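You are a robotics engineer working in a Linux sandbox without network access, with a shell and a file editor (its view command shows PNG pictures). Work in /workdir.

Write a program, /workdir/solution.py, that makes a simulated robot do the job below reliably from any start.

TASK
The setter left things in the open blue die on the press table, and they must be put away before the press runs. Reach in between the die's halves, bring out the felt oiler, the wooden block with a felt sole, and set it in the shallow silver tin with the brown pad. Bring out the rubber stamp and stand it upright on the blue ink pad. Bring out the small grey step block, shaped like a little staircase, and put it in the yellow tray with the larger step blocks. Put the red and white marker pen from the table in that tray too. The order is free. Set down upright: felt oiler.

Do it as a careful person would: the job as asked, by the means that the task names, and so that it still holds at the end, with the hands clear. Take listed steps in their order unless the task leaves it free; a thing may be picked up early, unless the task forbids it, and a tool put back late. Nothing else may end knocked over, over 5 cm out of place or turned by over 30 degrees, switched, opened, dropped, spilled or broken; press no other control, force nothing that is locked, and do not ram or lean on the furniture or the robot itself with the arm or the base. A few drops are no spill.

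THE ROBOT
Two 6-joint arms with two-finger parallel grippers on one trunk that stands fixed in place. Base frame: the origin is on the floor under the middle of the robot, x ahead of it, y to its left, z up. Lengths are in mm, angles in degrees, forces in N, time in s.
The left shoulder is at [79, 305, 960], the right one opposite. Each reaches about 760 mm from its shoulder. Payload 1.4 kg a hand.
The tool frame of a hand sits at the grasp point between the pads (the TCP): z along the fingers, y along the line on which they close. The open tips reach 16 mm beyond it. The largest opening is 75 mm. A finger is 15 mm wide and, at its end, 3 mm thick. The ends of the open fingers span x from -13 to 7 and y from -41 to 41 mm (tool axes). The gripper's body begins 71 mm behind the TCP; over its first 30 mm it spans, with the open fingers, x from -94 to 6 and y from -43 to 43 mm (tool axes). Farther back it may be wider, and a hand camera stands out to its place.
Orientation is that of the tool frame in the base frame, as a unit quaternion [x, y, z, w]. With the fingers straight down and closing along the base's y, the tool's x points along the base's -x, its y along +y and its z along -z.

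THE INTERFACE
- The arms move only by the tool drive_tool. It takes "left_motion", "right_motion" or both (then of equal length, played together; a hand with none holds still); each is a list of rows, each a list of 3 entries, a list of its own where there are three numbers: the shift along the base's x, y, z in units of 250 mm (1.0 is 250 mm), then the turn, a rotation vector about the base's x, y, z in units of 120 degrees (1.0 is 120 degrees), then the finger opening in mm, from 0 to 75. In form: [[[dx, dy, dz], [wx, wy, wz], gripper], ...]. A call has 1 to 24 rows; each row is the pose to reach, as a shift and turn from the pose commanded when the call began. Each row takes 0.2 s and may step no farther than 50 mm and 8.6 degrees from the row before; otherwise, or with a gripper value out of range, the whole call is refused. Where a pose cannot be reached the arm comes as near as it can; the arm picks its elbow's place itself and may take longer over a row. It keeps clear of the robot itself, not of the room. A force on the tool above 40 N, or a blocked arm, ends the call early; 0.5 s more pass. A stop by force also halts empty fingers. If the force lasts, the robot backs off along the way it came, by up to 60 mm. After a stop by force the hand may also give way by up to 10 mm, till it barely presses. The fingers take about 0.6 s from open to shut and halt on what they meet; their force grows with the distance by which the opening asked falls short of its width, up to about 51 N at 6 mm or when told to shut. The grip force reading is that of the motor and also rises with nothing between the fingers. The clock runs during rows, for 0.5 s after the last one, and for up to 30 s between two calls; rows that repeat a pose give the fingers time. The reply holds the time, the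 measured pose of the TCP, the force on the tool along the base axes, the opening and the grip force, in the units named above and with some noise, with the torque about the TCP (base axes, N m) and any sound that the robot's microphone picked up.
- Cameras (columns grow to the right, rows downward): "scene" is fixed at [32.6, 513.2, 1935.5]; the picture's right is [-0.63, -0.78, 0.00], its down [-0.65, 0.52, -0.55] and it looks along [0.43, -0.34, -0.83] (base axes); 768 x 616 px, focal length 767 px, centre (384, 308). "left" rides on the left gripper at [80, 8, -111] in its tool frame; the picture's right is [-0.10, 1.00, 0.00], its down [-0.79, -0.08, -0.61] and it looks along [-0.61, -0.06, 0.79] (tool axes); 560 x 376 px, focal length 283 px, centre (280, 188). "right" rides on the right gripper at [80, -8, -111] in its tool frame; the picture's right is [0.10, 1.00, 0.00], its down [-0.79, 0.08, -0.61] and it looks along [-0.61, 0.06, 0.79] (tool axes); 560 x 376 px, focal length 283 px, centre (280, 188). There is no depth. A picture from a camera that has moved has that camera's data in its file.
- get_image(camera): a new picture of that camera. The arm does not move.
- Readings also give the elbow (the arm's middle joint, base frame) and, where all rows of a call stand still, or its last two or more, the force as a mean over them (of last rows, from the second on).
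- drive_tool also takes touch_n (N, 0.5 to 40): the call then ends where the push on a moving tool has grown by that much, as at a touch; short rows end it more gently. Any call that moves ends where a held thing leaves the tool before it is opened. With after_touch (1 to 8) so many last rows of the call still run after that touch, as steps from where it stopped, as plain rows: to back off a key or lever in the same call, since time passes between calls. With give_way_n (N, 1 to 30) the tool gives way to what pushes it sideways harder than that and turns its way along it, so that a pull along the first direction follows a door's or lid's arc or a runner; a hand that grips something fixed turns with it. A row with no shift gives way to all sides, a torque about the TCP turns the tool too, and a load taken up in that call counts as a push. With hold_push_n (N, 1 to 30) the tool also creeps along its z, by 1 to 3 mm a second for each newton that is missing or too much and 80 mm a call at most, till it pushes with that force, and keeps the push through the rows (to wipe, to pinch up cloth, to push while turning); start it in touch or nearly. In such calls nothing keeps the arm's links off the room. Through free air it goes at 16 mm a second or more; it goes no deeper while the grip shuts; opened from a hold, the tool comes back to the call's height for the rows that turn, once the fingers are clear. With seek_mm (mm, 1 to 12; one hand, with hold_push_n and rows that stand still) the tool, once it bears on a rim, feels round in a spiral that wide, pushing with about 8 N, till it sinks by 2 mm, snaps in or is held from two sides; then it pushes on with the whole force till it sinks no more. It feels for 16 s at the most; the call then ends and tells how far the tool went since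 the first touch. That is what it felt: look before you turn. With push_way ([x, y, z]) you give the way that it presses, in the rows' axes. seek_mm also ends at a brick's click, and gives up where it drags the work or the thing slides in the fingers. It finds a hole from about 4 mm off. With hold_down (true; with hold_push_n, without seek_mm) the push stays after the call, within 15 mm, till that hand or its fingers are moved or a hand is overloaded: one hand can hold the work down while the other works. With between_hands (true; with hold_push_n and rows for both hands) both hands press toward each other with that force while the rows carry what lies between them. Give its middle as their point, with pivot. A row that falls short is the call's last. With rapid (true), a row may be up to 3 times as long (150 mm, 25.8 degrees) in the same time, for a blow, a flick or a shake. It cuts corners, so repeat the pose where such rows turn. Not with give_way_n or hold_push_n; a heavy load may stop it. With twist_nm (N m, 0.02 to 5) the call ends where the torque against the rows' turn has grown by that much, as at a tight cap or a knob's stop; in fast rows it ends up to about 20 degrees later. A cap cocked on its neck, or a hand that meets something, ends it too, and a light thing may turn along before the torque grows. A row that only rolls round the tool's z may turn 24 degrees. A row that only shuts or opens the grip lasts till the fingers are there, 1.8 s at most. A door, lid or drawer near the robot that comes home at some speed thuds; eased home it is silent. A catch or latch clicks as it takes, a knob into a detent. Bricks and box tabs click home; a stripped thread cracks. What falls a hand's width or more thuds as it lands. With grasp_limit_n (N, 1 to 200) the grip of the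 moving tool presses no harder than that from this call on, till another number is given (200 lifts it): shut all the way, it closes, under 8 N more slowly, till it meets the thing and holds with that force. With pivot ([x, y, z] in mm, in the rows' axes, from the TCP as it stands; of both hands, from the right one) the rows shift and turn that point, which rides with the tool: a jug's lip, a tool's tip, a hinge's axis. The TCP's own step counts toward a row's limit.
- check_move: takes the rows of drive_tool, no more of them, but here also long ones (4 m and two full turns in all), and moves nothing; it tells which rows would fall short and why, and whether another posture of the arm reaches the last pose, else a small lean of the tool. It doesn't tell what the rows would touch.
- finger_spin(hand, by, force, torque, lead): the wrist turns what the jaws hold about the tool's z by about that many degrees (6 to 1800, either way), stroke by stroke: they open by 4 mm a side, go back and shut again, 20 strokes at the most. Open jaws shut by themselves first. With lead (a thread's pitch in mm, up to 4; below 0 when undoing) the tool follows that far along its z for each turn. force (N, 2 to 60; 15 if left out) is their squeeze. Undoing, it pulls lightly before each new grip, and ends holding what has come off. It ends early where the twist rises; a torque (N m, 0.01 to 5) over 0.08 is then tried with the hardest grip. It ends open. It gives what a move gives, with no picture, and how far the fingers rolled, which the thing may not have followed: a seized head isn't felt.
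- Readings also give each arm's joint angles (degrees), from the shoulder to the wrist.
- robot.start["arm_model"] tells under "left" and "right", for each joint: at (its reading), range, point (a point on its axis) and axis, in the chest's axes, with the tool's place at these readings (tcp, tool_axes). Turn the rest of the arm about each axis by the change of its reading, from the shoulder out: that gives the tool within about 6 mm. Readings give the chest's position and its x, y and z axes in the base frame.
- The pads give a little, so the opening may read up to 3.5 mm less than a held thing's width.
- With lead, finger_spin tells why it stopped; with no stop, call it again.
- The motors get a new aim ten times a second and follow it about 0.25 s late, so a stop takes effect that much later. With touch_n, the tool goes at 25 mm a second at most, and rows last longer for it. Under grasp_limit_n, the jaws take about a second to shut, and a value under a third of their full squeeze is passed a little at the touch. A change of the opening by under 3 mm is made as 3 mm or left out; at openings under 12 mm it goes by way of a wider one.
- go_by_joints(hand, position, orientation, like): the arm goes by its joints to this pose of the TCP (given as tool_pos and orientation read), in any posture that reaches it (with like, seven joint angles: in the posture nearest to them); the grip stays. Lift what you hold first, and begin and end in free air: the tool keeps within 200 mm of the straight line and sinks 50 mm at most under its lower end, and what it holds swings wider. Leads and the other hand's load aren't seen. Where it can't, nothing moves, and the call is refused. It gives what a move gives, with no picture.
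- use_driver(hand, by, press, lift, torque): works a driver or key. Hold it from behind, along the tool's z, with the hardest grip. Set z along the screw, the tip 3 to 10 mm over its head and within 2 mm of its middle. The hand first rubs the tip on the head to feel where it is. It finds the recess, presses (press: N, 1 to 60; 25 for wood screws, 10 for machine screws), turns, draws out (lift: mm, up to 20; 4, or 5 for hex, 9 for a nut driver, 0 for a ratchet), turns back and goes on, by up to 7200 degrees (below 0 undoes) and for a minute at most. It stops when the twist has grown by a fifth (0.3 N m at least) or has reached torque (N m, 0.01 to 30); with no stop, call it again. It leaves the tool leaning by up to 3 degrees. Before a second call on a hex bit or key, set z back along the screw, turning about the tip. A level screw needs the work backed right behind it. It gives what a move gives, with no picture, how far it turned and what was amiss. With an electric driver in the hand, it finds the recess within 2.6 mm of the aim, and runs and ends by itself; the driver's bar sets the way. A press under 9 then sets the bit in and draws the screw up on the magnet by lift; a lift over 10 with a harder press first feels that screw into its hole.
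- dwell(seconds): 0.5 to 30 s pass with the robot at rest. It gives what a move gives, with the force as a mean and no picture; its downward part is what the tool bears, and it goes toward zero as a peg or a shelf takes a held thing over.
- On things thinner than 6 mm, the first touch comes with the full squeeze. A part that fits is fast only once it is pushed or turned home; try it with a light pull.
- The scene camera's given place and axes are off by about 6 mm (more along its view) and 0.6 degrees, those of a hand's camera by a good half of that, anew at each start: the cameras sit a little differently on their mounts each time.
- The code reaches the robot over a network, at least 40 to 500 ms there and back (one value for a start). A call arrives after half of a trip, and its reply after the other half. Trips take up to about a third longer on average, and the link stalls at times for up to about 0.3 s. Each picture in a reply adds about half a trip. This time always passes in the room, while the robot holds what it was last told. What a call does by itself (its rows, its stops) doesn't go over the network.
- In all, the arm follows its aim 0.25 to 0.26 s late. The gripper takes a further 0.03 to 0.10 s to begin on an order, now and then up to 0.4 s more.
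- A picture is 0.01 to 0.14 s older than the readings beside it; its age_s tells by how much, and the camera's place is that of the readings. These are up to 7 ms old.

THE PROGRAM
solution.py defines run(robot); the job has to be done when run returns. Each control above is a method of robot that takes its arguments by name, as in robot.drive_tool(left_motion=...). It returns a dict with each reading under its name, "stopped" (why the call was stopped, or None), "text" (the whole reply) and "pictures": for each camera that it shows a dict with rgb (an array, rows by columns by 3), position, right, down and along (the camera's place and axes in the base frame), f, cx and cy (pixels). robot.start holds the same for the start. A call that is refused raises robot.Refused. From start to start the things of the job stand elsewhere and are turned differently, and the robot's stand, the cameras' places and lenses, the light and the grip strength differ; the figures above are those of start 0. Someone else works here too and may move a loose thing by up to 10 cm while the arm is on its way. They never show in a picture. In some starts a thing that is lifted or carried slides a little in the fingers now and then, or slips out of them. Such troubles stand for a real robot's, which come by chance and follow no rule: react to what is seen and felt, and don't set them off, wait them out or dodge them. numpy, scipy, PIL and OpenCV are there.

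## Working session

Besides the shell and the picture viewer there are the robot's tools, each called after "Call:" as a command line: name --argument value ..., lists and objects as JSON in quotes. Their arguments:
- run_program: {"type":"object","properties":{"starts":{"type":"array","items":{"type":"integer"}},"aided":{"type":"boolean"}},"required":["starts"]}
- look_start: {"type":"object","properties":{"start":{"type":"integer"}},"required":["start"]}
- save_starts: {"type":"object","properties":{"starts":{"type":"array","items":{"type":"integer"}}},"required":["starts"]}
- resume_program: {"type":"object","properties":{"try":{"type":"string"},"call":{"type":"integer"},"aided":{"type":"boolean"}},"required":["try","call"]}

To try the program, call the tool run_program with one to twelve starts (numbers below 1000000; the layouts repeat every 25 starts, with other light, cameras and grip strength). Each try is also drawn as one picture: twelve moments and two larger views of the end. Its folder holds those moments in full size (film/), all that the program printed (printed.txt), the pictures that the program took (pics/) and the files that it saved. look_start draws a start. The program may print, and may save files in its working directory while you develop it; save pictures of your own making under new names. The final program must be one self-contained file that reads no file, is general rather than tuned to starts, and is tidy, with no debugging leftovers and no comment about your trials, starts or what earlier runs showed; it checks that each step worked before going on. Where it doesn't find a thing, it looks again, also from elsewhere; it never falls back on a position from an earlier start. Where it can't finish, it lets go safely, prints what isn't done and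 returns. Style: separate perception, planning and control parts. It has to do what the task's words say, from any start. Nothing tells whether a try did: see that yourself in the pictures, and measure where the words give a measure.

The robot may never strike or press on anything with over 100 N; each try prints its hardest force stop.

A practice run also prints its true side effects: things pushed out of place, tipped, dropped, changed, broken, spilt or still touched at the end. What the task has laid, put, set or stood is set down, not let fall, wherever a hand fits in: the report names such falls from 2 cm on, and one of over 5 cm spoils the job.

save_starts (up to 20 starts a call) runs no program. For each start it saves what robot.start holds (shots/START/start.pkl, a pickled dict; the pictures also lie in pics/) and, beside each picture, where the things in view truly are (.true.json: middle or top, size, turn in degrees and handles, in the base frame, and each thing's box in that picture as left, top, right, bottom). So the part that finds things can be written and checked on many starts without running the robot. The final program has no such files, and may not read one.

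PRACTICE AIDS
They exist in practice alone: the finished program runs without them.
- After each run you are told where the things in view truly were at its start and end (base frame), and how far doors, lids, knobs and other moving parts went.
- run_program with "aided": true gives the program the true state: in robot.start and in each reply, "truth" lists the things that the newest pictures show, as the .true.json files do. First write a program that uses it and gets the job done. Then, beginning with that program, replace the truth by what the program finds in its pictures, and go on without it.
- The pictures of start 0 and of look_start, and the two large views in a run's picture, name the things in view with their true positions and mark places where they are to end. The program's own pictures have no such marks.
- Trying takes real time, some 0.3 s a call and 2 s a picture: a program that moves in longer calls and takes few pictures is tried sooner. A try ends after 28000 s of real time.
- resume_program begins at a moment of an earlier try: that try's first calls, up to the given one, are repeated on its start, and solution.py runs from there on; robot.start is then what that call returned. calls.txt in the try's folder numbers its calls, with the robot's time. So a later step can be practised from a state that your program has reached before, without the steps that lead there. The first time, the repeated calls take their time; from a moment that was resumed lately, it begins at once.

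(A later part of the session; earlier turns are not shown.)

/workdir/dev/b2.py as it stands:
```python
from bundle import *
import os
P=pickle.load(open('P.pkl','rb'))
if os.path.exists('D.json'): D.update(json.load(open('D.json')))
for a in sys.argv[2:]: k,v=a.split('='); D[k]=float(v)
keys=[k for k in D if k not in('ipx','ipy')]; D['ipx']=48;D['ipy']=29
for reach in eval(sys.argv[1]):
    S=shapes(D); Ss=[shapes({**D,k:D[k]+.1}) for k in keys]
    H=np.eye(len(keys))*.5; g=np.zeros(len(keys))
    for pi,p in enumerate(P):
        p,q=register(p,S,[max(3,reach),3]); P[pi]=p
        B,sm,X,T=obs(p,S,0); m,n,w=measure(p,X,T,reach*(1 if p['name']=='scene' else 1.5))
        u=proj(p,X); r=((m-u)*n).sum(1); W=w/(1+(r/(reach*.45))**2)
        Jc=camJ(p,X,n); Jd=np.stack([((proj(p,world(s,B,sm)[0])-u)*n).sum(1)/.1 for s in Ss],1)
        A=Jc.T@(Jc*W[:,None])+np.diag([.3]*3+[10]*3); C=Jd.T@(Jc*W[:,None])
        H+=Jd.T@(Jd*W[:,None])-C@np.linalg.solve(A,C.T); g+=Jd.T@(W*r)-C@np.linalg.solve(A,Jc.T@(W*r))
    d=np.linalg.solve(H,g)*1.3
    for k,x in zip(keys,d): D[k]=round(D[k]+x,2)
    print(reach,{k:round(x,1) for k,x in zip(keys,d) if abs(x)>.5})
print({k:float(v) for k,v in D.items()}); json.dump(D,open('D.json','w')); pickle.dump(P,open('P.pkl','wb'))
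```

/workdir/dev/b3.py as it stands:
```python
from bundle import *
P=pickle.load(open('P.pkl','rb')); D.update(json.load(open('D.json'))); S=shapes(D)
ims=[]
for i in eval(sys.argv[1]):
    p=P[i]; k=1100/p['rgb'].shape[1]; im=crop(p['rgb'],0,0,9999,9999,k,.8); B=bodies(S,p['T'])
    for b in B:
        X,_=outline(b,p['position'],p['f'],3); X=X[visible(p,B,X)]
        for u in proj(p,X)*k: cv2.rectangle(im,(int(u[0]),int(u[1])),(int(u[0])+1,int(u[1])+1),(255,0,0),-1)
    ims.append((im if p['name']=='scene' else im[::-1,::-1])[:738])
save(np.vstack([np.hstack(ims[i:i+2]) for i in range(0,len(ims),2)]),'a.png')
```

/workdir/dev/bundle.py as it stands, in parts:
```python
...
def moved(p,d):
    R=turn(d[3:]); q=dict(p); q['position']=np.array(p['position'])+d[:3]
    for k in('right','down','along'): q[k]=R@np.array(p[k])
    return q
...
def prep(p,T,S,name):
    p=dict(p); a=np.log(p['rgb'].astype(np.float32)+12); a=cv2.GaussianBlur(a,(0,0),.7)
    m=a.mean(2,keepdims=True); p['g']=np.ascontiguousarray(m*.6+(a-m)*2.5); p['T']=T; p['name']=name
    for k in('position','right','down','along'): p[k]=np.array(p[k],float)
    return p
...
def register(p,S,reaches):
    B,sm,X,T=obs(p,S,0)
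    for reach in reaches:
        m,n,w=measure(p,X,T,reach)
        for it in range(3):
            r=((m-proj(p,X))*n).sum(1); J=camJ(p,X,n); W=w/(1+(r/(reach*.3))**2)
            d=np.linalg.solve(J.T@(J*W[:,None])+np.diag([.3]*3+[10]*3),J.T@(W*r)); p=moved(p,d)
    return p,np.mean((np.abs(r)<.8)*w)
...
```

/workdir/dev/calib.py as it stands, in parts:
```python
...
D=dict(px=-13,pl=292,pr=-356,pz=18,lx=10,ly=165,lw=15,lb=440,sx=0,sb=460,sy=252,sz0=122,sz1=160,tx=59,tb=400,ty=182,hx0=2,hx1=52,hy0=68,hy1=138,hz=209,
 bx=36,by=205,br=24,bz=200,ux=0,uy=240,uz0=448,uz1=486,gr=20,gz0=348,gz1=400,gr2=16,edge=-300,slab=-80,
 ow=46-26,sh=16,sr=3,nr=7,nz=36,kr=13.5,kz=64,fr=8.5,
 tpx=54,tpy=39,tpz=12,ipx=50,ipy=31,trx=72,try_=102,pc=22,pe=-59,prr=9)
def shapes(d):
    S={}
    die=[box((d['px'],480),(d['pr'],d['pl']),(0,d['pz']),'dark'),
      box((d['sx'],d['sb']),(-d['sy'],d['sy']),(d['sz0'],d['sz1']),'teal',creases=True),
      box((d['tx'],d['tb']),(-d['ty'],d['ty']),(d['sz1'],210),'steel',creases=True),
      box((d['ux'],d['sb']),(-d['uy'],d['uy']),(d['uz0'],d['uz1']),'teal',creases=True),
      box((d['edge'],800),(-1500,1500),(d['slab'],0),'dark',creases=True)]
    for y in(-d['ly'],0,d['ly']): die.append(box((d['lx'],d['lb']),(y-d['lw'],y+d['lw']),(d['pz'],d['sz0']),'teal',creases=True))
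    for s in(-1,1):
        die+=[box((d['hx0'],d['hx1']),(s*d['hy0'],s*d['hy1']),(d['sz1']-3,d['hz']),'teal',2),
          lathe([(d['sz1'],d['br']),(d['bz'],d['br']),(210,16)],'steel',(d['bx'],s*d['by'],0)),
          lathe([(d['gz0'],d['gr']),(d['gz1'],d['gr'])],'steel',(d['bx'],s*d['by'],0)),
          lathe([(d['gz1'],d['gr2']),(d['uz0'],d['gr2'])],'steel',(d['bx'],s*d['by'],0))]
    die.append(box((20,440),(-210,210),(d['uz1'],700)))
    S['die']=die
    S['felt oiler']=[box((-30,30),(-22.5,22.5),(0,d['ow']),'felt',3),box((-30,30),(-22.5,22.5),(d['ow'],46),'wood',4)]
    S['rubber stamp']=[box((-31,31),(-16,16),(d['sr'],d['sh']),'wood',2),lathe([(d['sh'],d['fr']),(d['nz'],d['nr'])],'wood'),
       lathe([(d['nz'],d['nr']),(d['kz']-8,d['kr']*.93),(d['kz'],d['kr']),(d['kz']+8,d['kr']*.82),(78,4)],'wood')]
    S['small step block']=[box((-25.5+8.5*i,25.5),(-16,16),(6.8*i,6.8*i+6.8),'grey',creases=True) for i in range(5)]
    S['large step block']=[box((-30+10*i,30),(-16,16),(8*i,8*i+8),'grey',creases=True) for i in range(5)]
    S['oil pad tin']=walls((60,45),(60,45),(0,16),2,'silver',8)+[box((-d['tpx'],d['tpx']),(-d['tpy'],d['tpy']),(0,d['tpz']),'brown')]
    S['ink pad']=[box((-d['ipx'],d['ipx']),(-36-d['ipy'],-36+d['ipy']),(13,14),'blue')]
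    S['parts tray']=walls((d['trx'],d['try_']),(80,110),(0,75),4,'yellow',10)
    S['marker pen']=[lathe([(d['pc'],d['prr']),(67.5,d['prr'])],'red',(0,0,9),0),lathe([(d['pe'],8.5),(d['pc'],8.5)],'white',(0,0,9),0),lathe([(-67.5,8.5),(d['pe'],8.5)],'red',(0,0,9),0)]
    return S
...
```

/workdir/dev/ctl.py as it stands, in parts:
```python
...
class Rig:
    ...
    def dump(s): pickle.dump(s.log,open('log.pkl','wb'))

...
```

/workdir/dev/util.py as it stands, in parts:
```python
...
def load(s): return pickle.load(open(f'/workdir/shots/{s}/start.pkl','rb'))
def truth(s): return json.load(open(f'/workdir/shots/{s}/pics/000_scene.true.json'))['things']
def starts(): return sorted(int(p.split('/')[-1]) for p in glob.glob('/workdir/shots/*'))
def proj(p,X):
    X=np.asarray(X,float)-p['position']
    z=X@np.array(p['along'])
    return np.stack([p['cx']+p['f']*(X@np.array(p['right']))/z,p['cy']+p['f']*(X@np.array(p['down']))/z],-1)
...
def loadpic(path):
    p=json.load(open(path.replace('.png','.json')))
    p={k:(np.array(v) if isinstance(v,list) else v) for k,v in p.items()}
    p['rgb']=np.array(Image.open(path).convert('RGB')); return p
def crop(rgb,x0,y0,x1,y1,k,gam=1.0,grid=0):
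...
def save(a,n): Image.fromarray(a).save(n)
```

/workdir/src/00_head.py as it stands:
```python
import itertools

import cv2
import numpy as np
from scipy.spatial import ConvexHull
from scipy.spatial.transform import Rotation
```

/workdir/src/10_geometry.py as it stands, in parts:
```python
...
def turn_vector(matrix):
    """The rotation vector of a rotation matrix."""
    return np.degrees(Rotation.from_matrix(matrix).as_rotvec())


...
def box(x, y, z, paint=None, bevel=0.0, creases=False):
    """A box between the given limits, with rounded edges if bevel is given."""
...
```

View /workdir/dev/a.png

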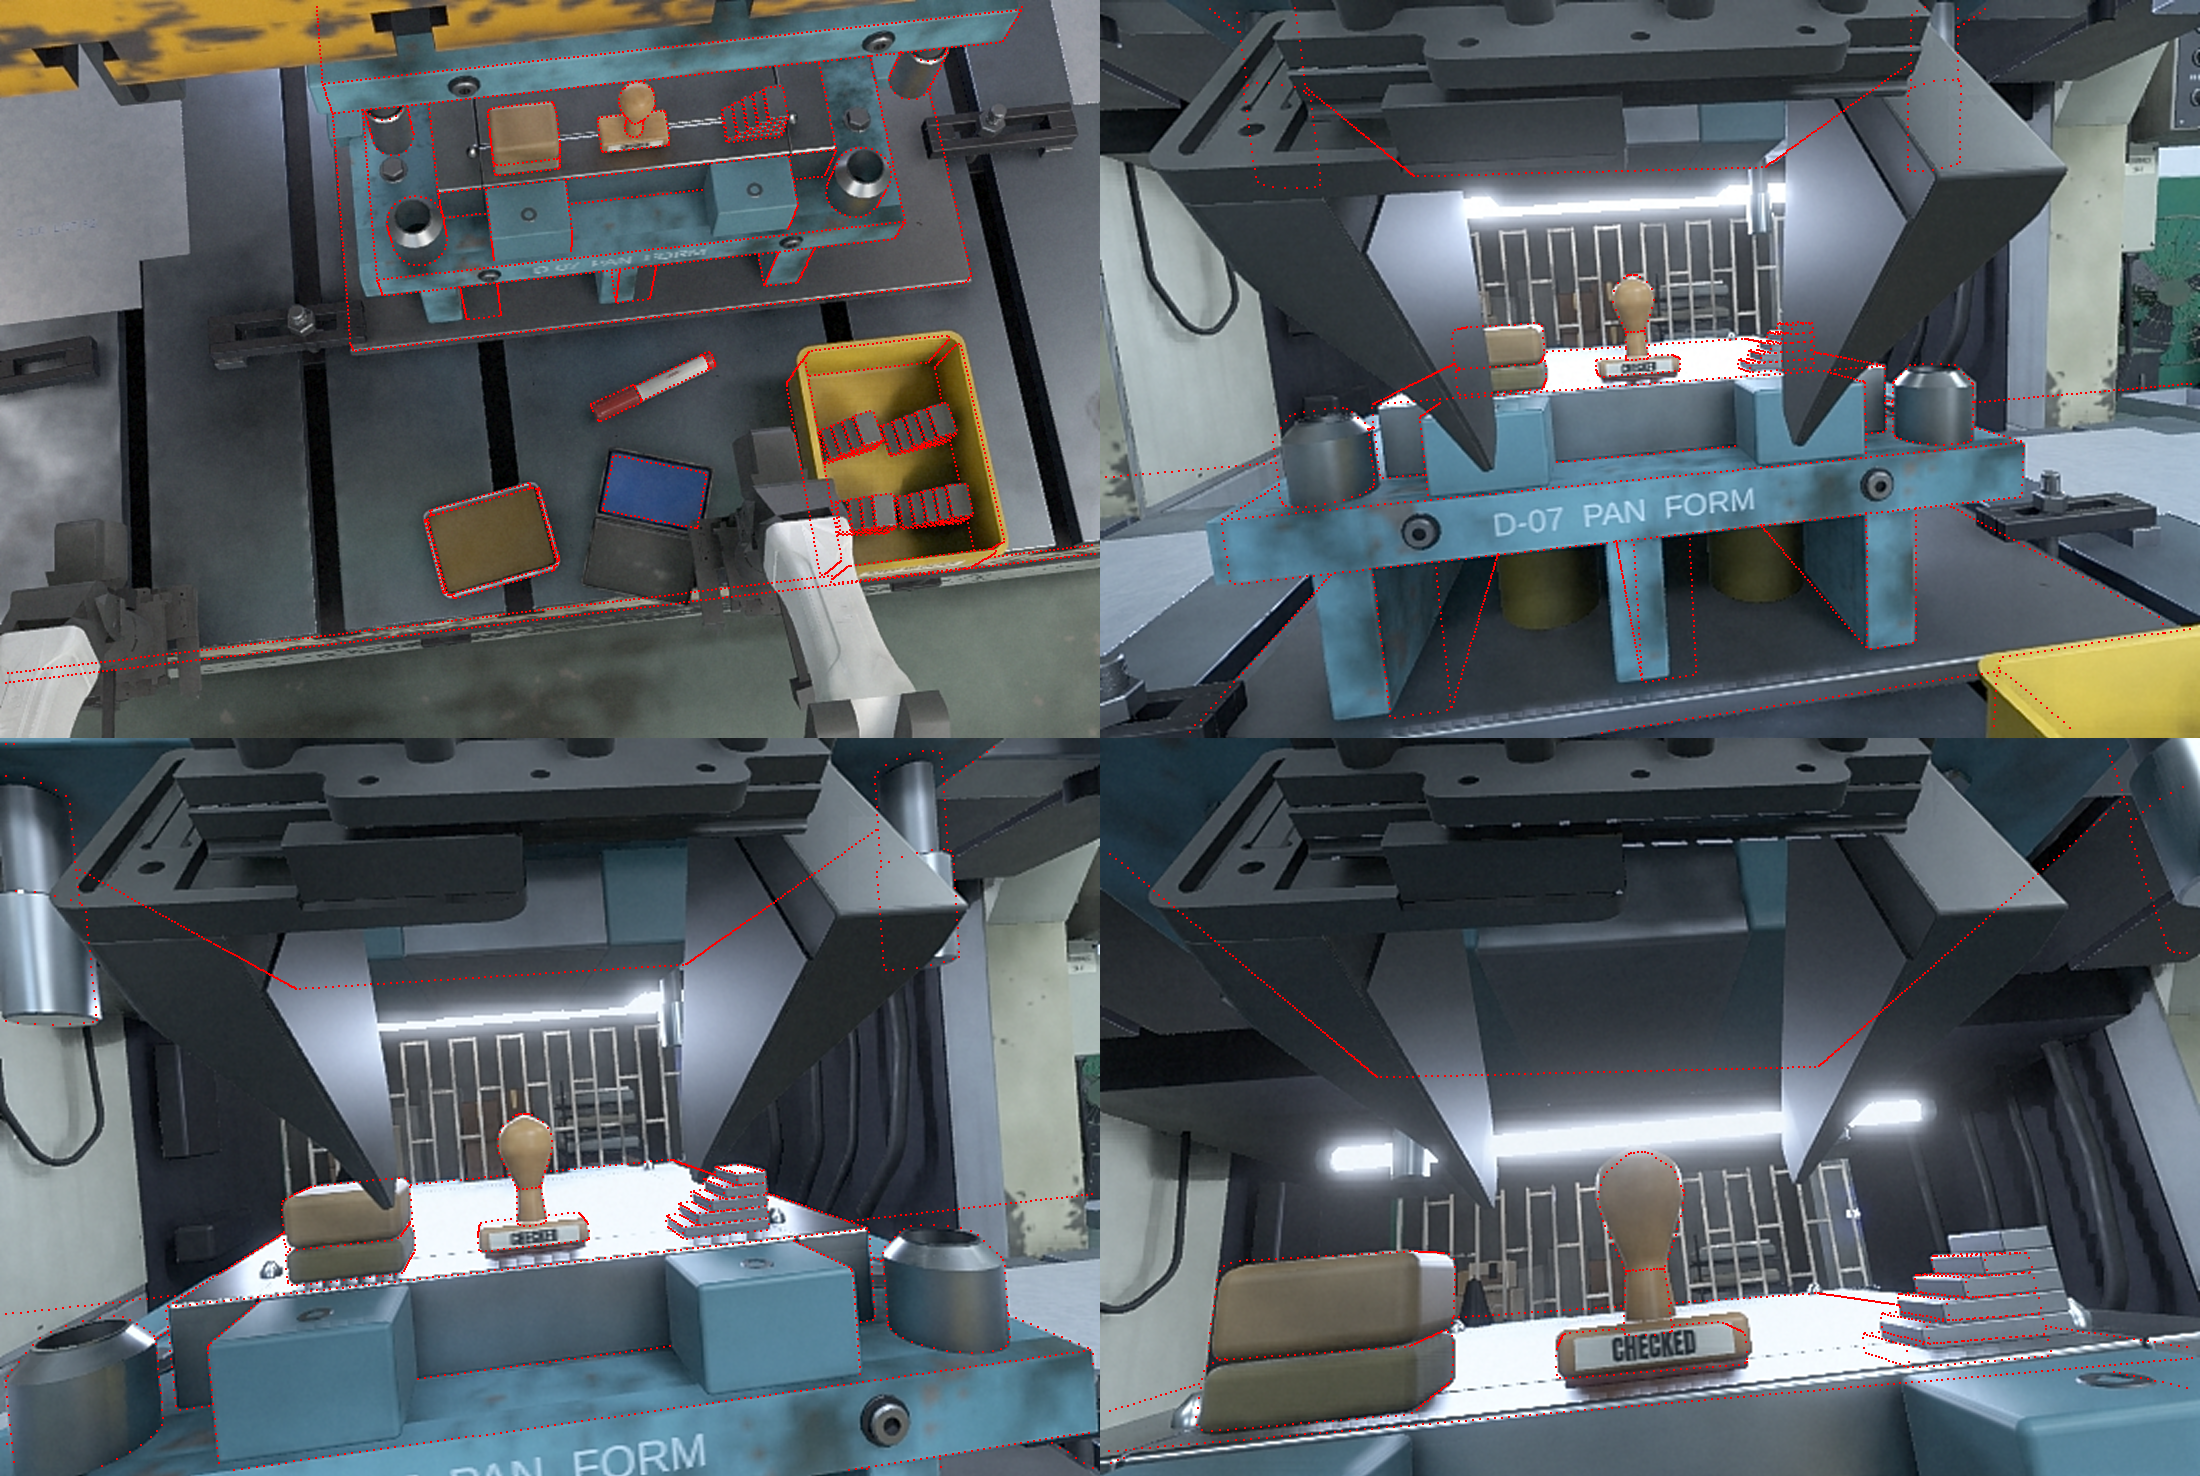

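```bash
cd /workdir/dev; python - <<'E'
import re
s=open('calib.py').read()
s=s.replace("(d['pz'],d['sz0']),'teal',creases=True))","(d['pz'],d['sz0'])))").replace("for y in(-d['ly'],0,d['ly'])","for y in(-160,16,192)")
s=s.replace("(d['sz1']-3,d['hz']),'teal',2)","(d['sz1'],d['hz']),'teal',creases=True)")
s=s.replace("box((d['ux'],d['sb']),(-d['uy'],d['uy']),(d['uz0'],d['uz1']),'teal',creases=True),","box((d['ux'],d['sb']),(-d['uy'],d['uy']),(d['uz0'],d['uz1']),'teal',creases=True),box((55,400),(-182,182),(400,448)),")
open('calib.py','w').write(s)
E
cat > b4.py <<'E'
from bundle import *
P=pickle.load(open('P.pkl','rb')); D.update(json.load(open('D.json'))); D.update(trx=74,try_=104,gr=20,gr2=16,ux=0,uy=250,sh=17,sr=2); S=shapes(D); json.dump(D,open('D.json','w'))
F=sorted(glob.glob('../runs/008_start25/pics/0[0-4]?_left.png'))[1:]
rng=np.random.default_rng(0)
for i,f in enumerate(F):
    if i<7: continue
    p0=prep(loadpic(f),truth(25),S,'left'); best=(0,0)
    for k in range(10):
        p,q=register(moved(p0,np.array([7,2,-3,.8,3.3,-.9])+rng.normal(size=6)*[3,3,3,.6,.6,.6]),S,[12,8,8,6,4,3,2])
        if q>best[0]: best=(q,p)
    q,p=best; P[38+i]=p
    print(38+i,f[-12:],round(q,2),p['position']-p0['position'],turn_vector(np.c_[p['right'],p['down'],p['along']]@np.c_[p0['right'],p0['down'],p0['along']].T))
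pickle.dump(P,open('P.pkl','wb'))
E
python b4.py; sed -i "s/^keys=.*; D\['ipx'\]/keys=[k for k in D if k not in('ipx','ipy','lx','ly','lw','lb','px','pl','pr','pz','sb','tb','slab')]; D['ipx']/" b2.py
sed -i "s/for pi,p in enumerate(P):/for pi,p in list(enumerate(P))[int(os.environ.get('FROM',0)):]:/" b2.py;  FROM=26 python b2.py "[6,5,4,4,3,3]" | tail -1; python b3.py "[53,51,52,50]"
```

```text
45 022_left.png 0.21 [ 4.5  8.1 -4.6] [ 2.1  3.3 -0.5]
46 024_left.png 0.39 [ 8.5  7.  30.6] [-0.3  5.2 -2. ]
47 027_left.png 0.44 [ 5.9 -0.3  3.9] [ 0.3  4.2 -0.8]
48 029_left.png 0.5 [ 3.7  3.1 -4.4] [ 1.3  3.6 -1.1]
49 031_left.png 0.5 [ 3.2  4.4 -3.1] [ 1.8  3.7 -2.1]
50 034_left.png 0.54 [ 5.6 -0.3 -2.9] [ 0.7  3.8 -0.9]
51 036_left.png 0.49 [  1.6  -5.1 -11.4] [-1.7  4.4 -0.8]
52 039_left.png 0.47 [ 3.9  6.2 -4.6] [ 2.3  4.5 -1.3]
53 041_left.png 0.58 [ 5.4 -0.2 -1.9] [ 1.5  3.5 -1. ]
{'px': -8.35, 'pl': 298.42, 'pr': -358.74, 'pz': 20.21, 'lx': 5.09, 'ly': 157.5, 'lw': 18.09, 'lb': 449.19, 'sx': -0.32, 'sb': 460.17, 'sy': 249.97, 'sz0': 120.34, 'sz1': 158.91, 'tx': 55.24, 'tb': 403.47, 'ty': 182.88, 'hx0': 5.39, 'hx1': 58.47, 'hy0': 66.75, 'hy1': 139.63, 'hz': 208.2, 'bx': 35.08, 'by': 207.19, 'br': 25.96, 'bz': 197.84, 'ux': 1.17, 'uy': 248.99, 'uz0': 447.97, 'uz1': 486.16, 'gr': 16.37, 'gz0': 349.34, 'gz1': 399.48, 'gr2': 13.95, 'edge': -302.75, 'slab': -72.82, 'ow': 18.34, 'sh': 15.81, 'sr': 4.84, 'nr': 7.37, 'nz': 35.13, 'kr': 16.27, 'kz': 63.02, 'fr': 8.34, 'tpx': 56.42, 'tpy': 40.78, 'tpz': 9.33, 'ipx': 48.0, 'ipy': 29.0, 'trx': 78.17, 'try_': 107.95, 'pc': 20.03, 'pe': -59.74, 'prr': 10.1}
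```

View /workdir/dev/a.png

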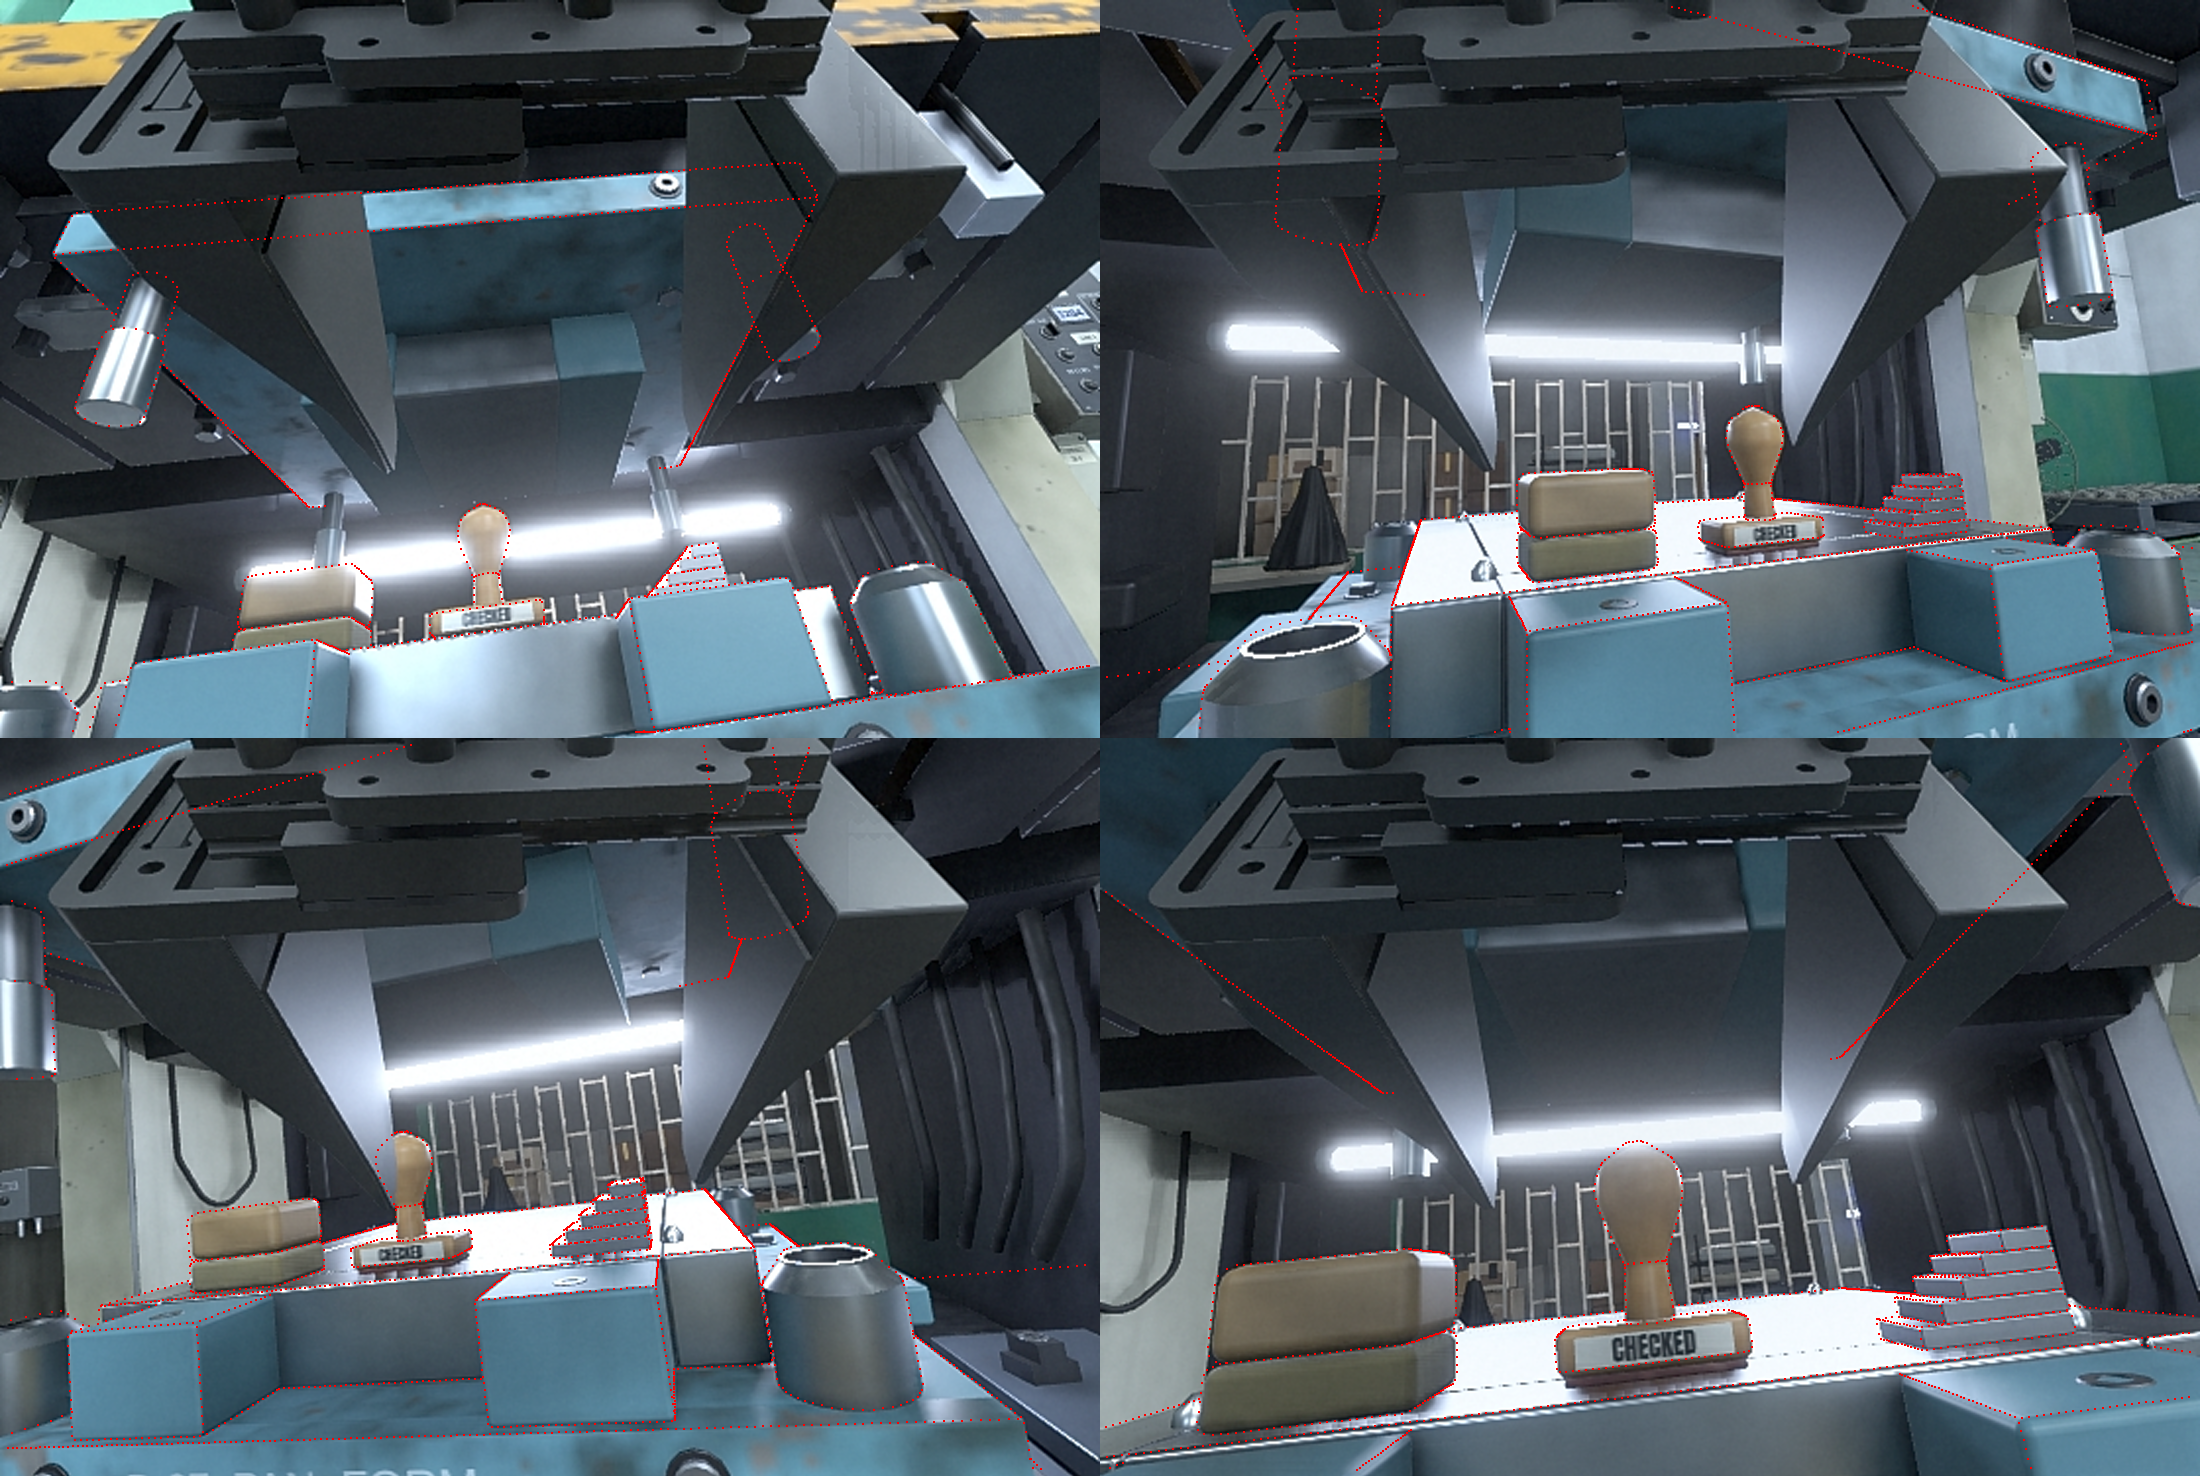

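```bash
cd /workdir/dev; cat > t.py <<'E'
from bundle import *
P=pickle.load(open('P.pkl','rb'))
def up(u,v): return 560-u*560/1100,376-v*560/1100
O=np.array([650,280,900])
print('punch top',onz(P[53],*up(637,315),1348)-O)
def tri(L):
    A=np.zeros((3,3));b=np.zeros(3)
    for p,u,v in L:
        d=ray(p,*up(u,v)); M=np.eye(3)-np.outer(d,d); A+=M; b+=M@p['position']
    return np.linalg.solve(A,b)-O
print('punch low',tri([(P[53],645,372),(P[52],600,199)]))
print('pin',tri([(P[52],672,485),(P[50],2078-1100,1305-738)]),tri([(P[51],1483-1100,560),(P[50],1188-1100,1400-738)]))
print('ram clamp',onz(P[53],*up(1000,237),1386)-O, 'ram',onz(P[53],*up(100,92),1400)-O)
for s in starts()[:14]:
    d=load(s)
    for h in('left','right'):
        p=d['pictures'][h]; R=Rotation.from_quat(d[h+'_orientation']).as_matrix()
        print(s,h,(np.array(p['position'])-d[h+'_tool_pos'])@R,np.round(np.array(p['along'])@R*100),round(p['f']),p['rgb'].shape,p['cx'],d[h+'_finger_gap'],end='  |  ')
    print()
save(np.vstack([np.hstack([crop(load(s)['pictures'][h]['rgb'],0,0,999,999,2,.6,20) for h in('left','right')]) for s in (2,3)]),'a.png')
E
python t.py
```

```text
punch top [ 114.6 -137.3  448. ]
punch low [ 110.  -130.   388.3]
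pin [  86.1 -147.7  218.5] [ 87.2 147.9 217.8]
ram clamp [  97.4 -478.1  486. ] ram [-69.9 192.2 500. ]
0 left [  81.3    8.6 -111.2] [-61.  -6.  79.] 283 (376, 560, 3) 280.0 75.0  |  0 right [  79.9   -8.6 -109.7] [-61.   6.  79.] 283 (376, 560, 3) 280.0 75.0  |  
1 left [  79.5    8.2 -111.1] [-61.  -6.  79.] 283 (376, 560, 3) 280.0 75.0  |  1 right [  80.9   -7.9 -109.9] [-61.   6.  79.] 283 (376, 560, 3) 280.0 75.0  |  
2 left [  80.1    8.3 -111.2] [-61.  -6.  79.] 283 (376, 560, 3) 280.0 75.0  |  2 right [  80.9   -8.4 -109.9] [-61.   6.  79.] 283 (376, 560, 3) 280.0 75.0  |  
3 left [  81.1    8.2 -111.1] [-61.  -6.  79.] 283 (376, 560, 3) 280.0 75.0  |  3 right [  80.1   -8.3 -110.6] [-61.   6.  79.] 283 (376, 560, 3) 280.0 75.0  |  
4 left [  79.9    8.6 -111.1] [-61.  -6.  79.] 283 (376, 560, 3) 280.0 74.9  |  4 right [  80.7   -8.3 -110.2] [-61.   6.  79.] 283 (376, 560, 3) 280.0 74.9  |  
5 left [  79.7    8.2 -111. ] [-61.  -6.  79.] 283 (376, 560, 3) 280.0 75.0  |  5 right [  80.9   -7.8 -110.1] [-61.   6.  79.] 283 (376, 560, 3) 280.0 75.0  |  
7 left [  81.6    8.5 -111.3] [-61.  -6.  79.] 283 (376, 560, 3) 280.0 74.9  |  7 right [  79.6   -8.5 -109.7] [-61.   6.  79.] 283 (376, 560, 3) 280.0 74.9  |  
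8 left [  82.7    8.1 -110.3] [-61.  -6.  79.] 283 (376, 560, 3) 280.0 75.0  |  8 right [  79.7   -8.  -109.7] [-61.   6.  79.] 283 (376, 560, 3) 280.0 75.0  |  
9 left [  80.7    6.8 -111.2] [-61.  -6.  79.] 283 (376, 560, 3) 280.0 75.0  |  9 right [  82.    -7.4 -108.3] [-61.   6.  79.] 283 (376, 560, 3) 280.0 75.0  |  
10 left [  80.     7.1 -111.3] [-61.  -6.  79.] 283 (376, 560, 3) 280.0 74.9  |  10 right [  80.7   -7.2 -110.2] [-61.   6.  79.] 283 (376, 560, 3) 280.0 74.9  |  
11 left [  79.8    8.8 -111. ] [-61.  -6.  79.] 283 (376, 560, 3) 280.0 75.0  |  11 right [  80.8   -8.3 -110. ] [-61.   6.  79.] 283 (376, 560, 3) 280.0 75.0  |  
12 left [  78.3    6.8 -109.1] [-61.  -6.  79.] 283 (376, 560, 3) 280.0 75.0  |  12 right [  80.8   -7.3 -109.8] [-61.   6.  79.] 283 (376, 560, 3) 280.0 75.0  |  
13 left [  79.4    8.8 -111.4] [-61.  -6.  79.] 283 (376, 560, 3) 280.0 75.0  |  13 right [  81.    -8.3 -110. ] [-61.   6.  79.] 283 (376, 560, 3) 280.0 75.0  |  
14 left [  79.5    7.4 -111.2] [-61.  -6.  79.] 283 (376, 560, 3) 280.0 75.0  |  14 right [  80.5   -7.3 -109.9] [-61.   6.  79.] 283 (376, 560, 3) 280.0 75.0  |  
```

View /workdir/dev/a.png

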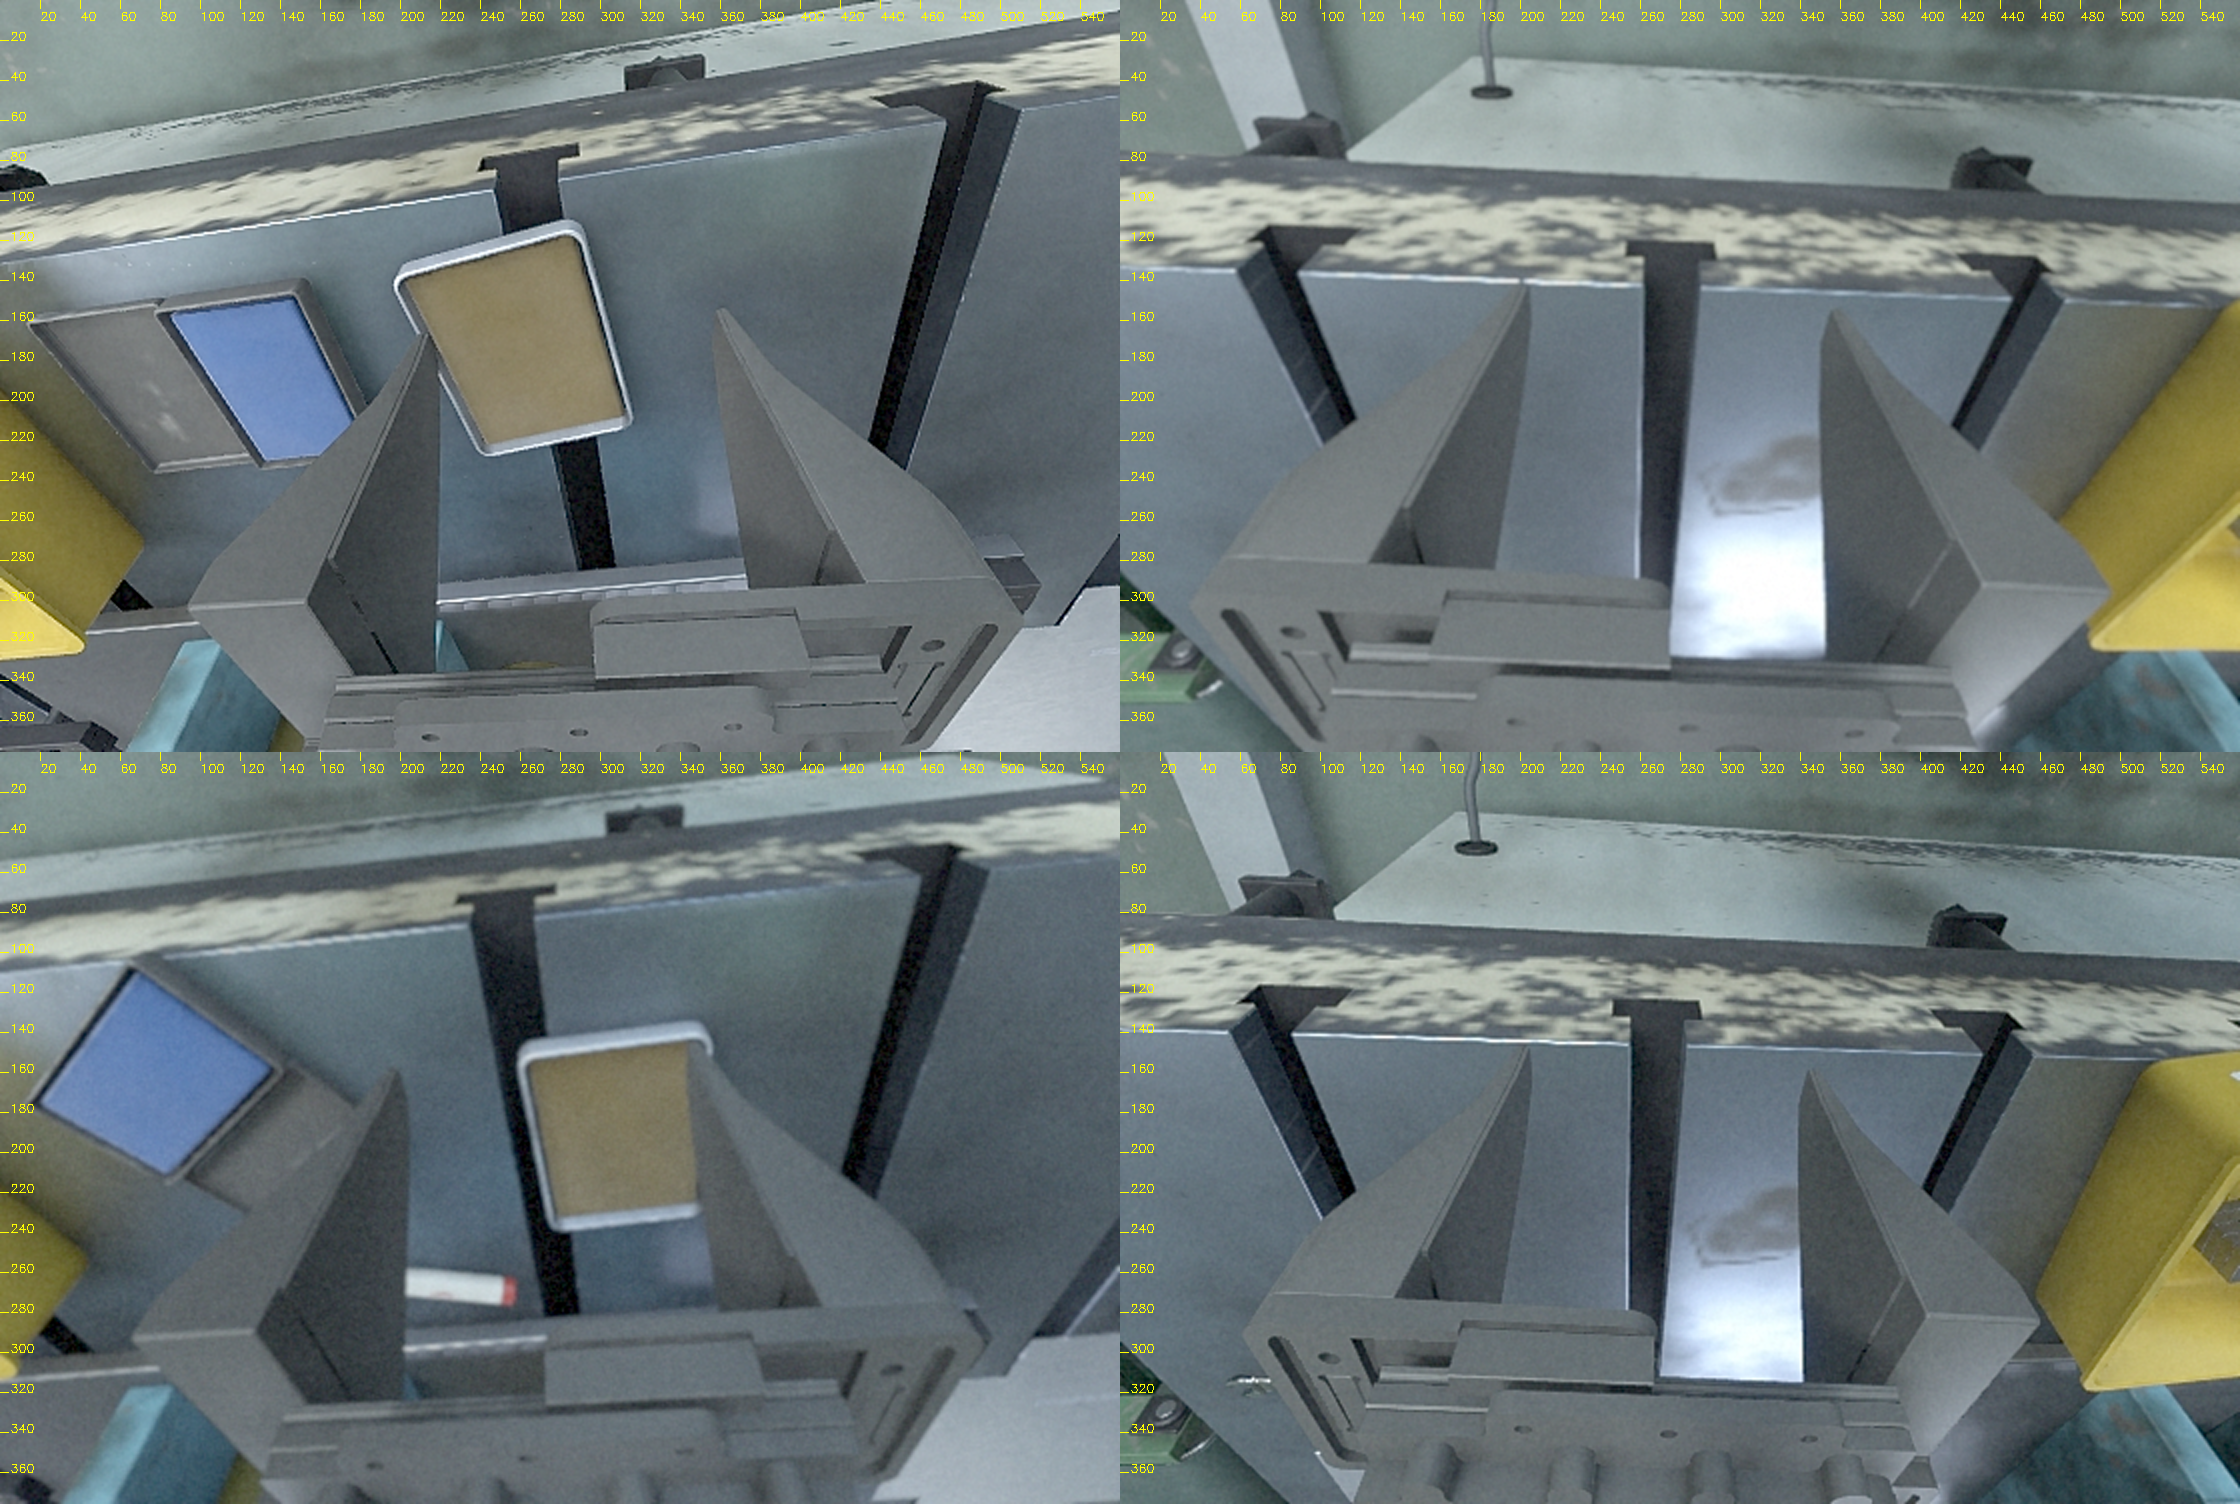

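```bash
cd /workdir/dev; cat > t.py <<'E'
from bundle import *
P=pickle.load(open('P.pkl','rb'))
ims=[]
for p,s in zip(P,starts()):
    if s not in(0,1,2,3,5,8,12,15,17,20,22,23): continue
    st=[t for t in p['T'] if t['name']=='rubber stamp'][0]['centre']
    xs=np.arange(100,-360,-2.);ys=np.arange(900,-900,-2.)
    G=np.stack(np.broadcast_arrays(xs[:,None]+st[0]-90,ys[None]+st[1],900.),-1)
    uv=proj(p,G).astype(np.float32)-.5
    im=crop(cv2.remap(p['rgb'],uv[...,0],uv[...,1],cv2.INTER_LINEAR),0,0,9999,9999,1,.6)
    for y in range(-800,900,100): cv2.putText(im,str(y),(int((900-y)/2),228),0,.3,(255,255,0)); cv2.line(im,(int((900-y)/2),210),(int((900-y)/2),230),(255,255,0))
    cv2.line(im,(0,200),(900,200),(255,0,0))
    cv2.putText(im,f'{s} {st[:2]}',(5,15),0,.5,(255,255,0)); ims.append(im)
save(np.vstack([np.hstack(ims[i:i+2]) for i in range(0,12,2)]),'a.png')
E
python t.py
```

```text
(no output)
```

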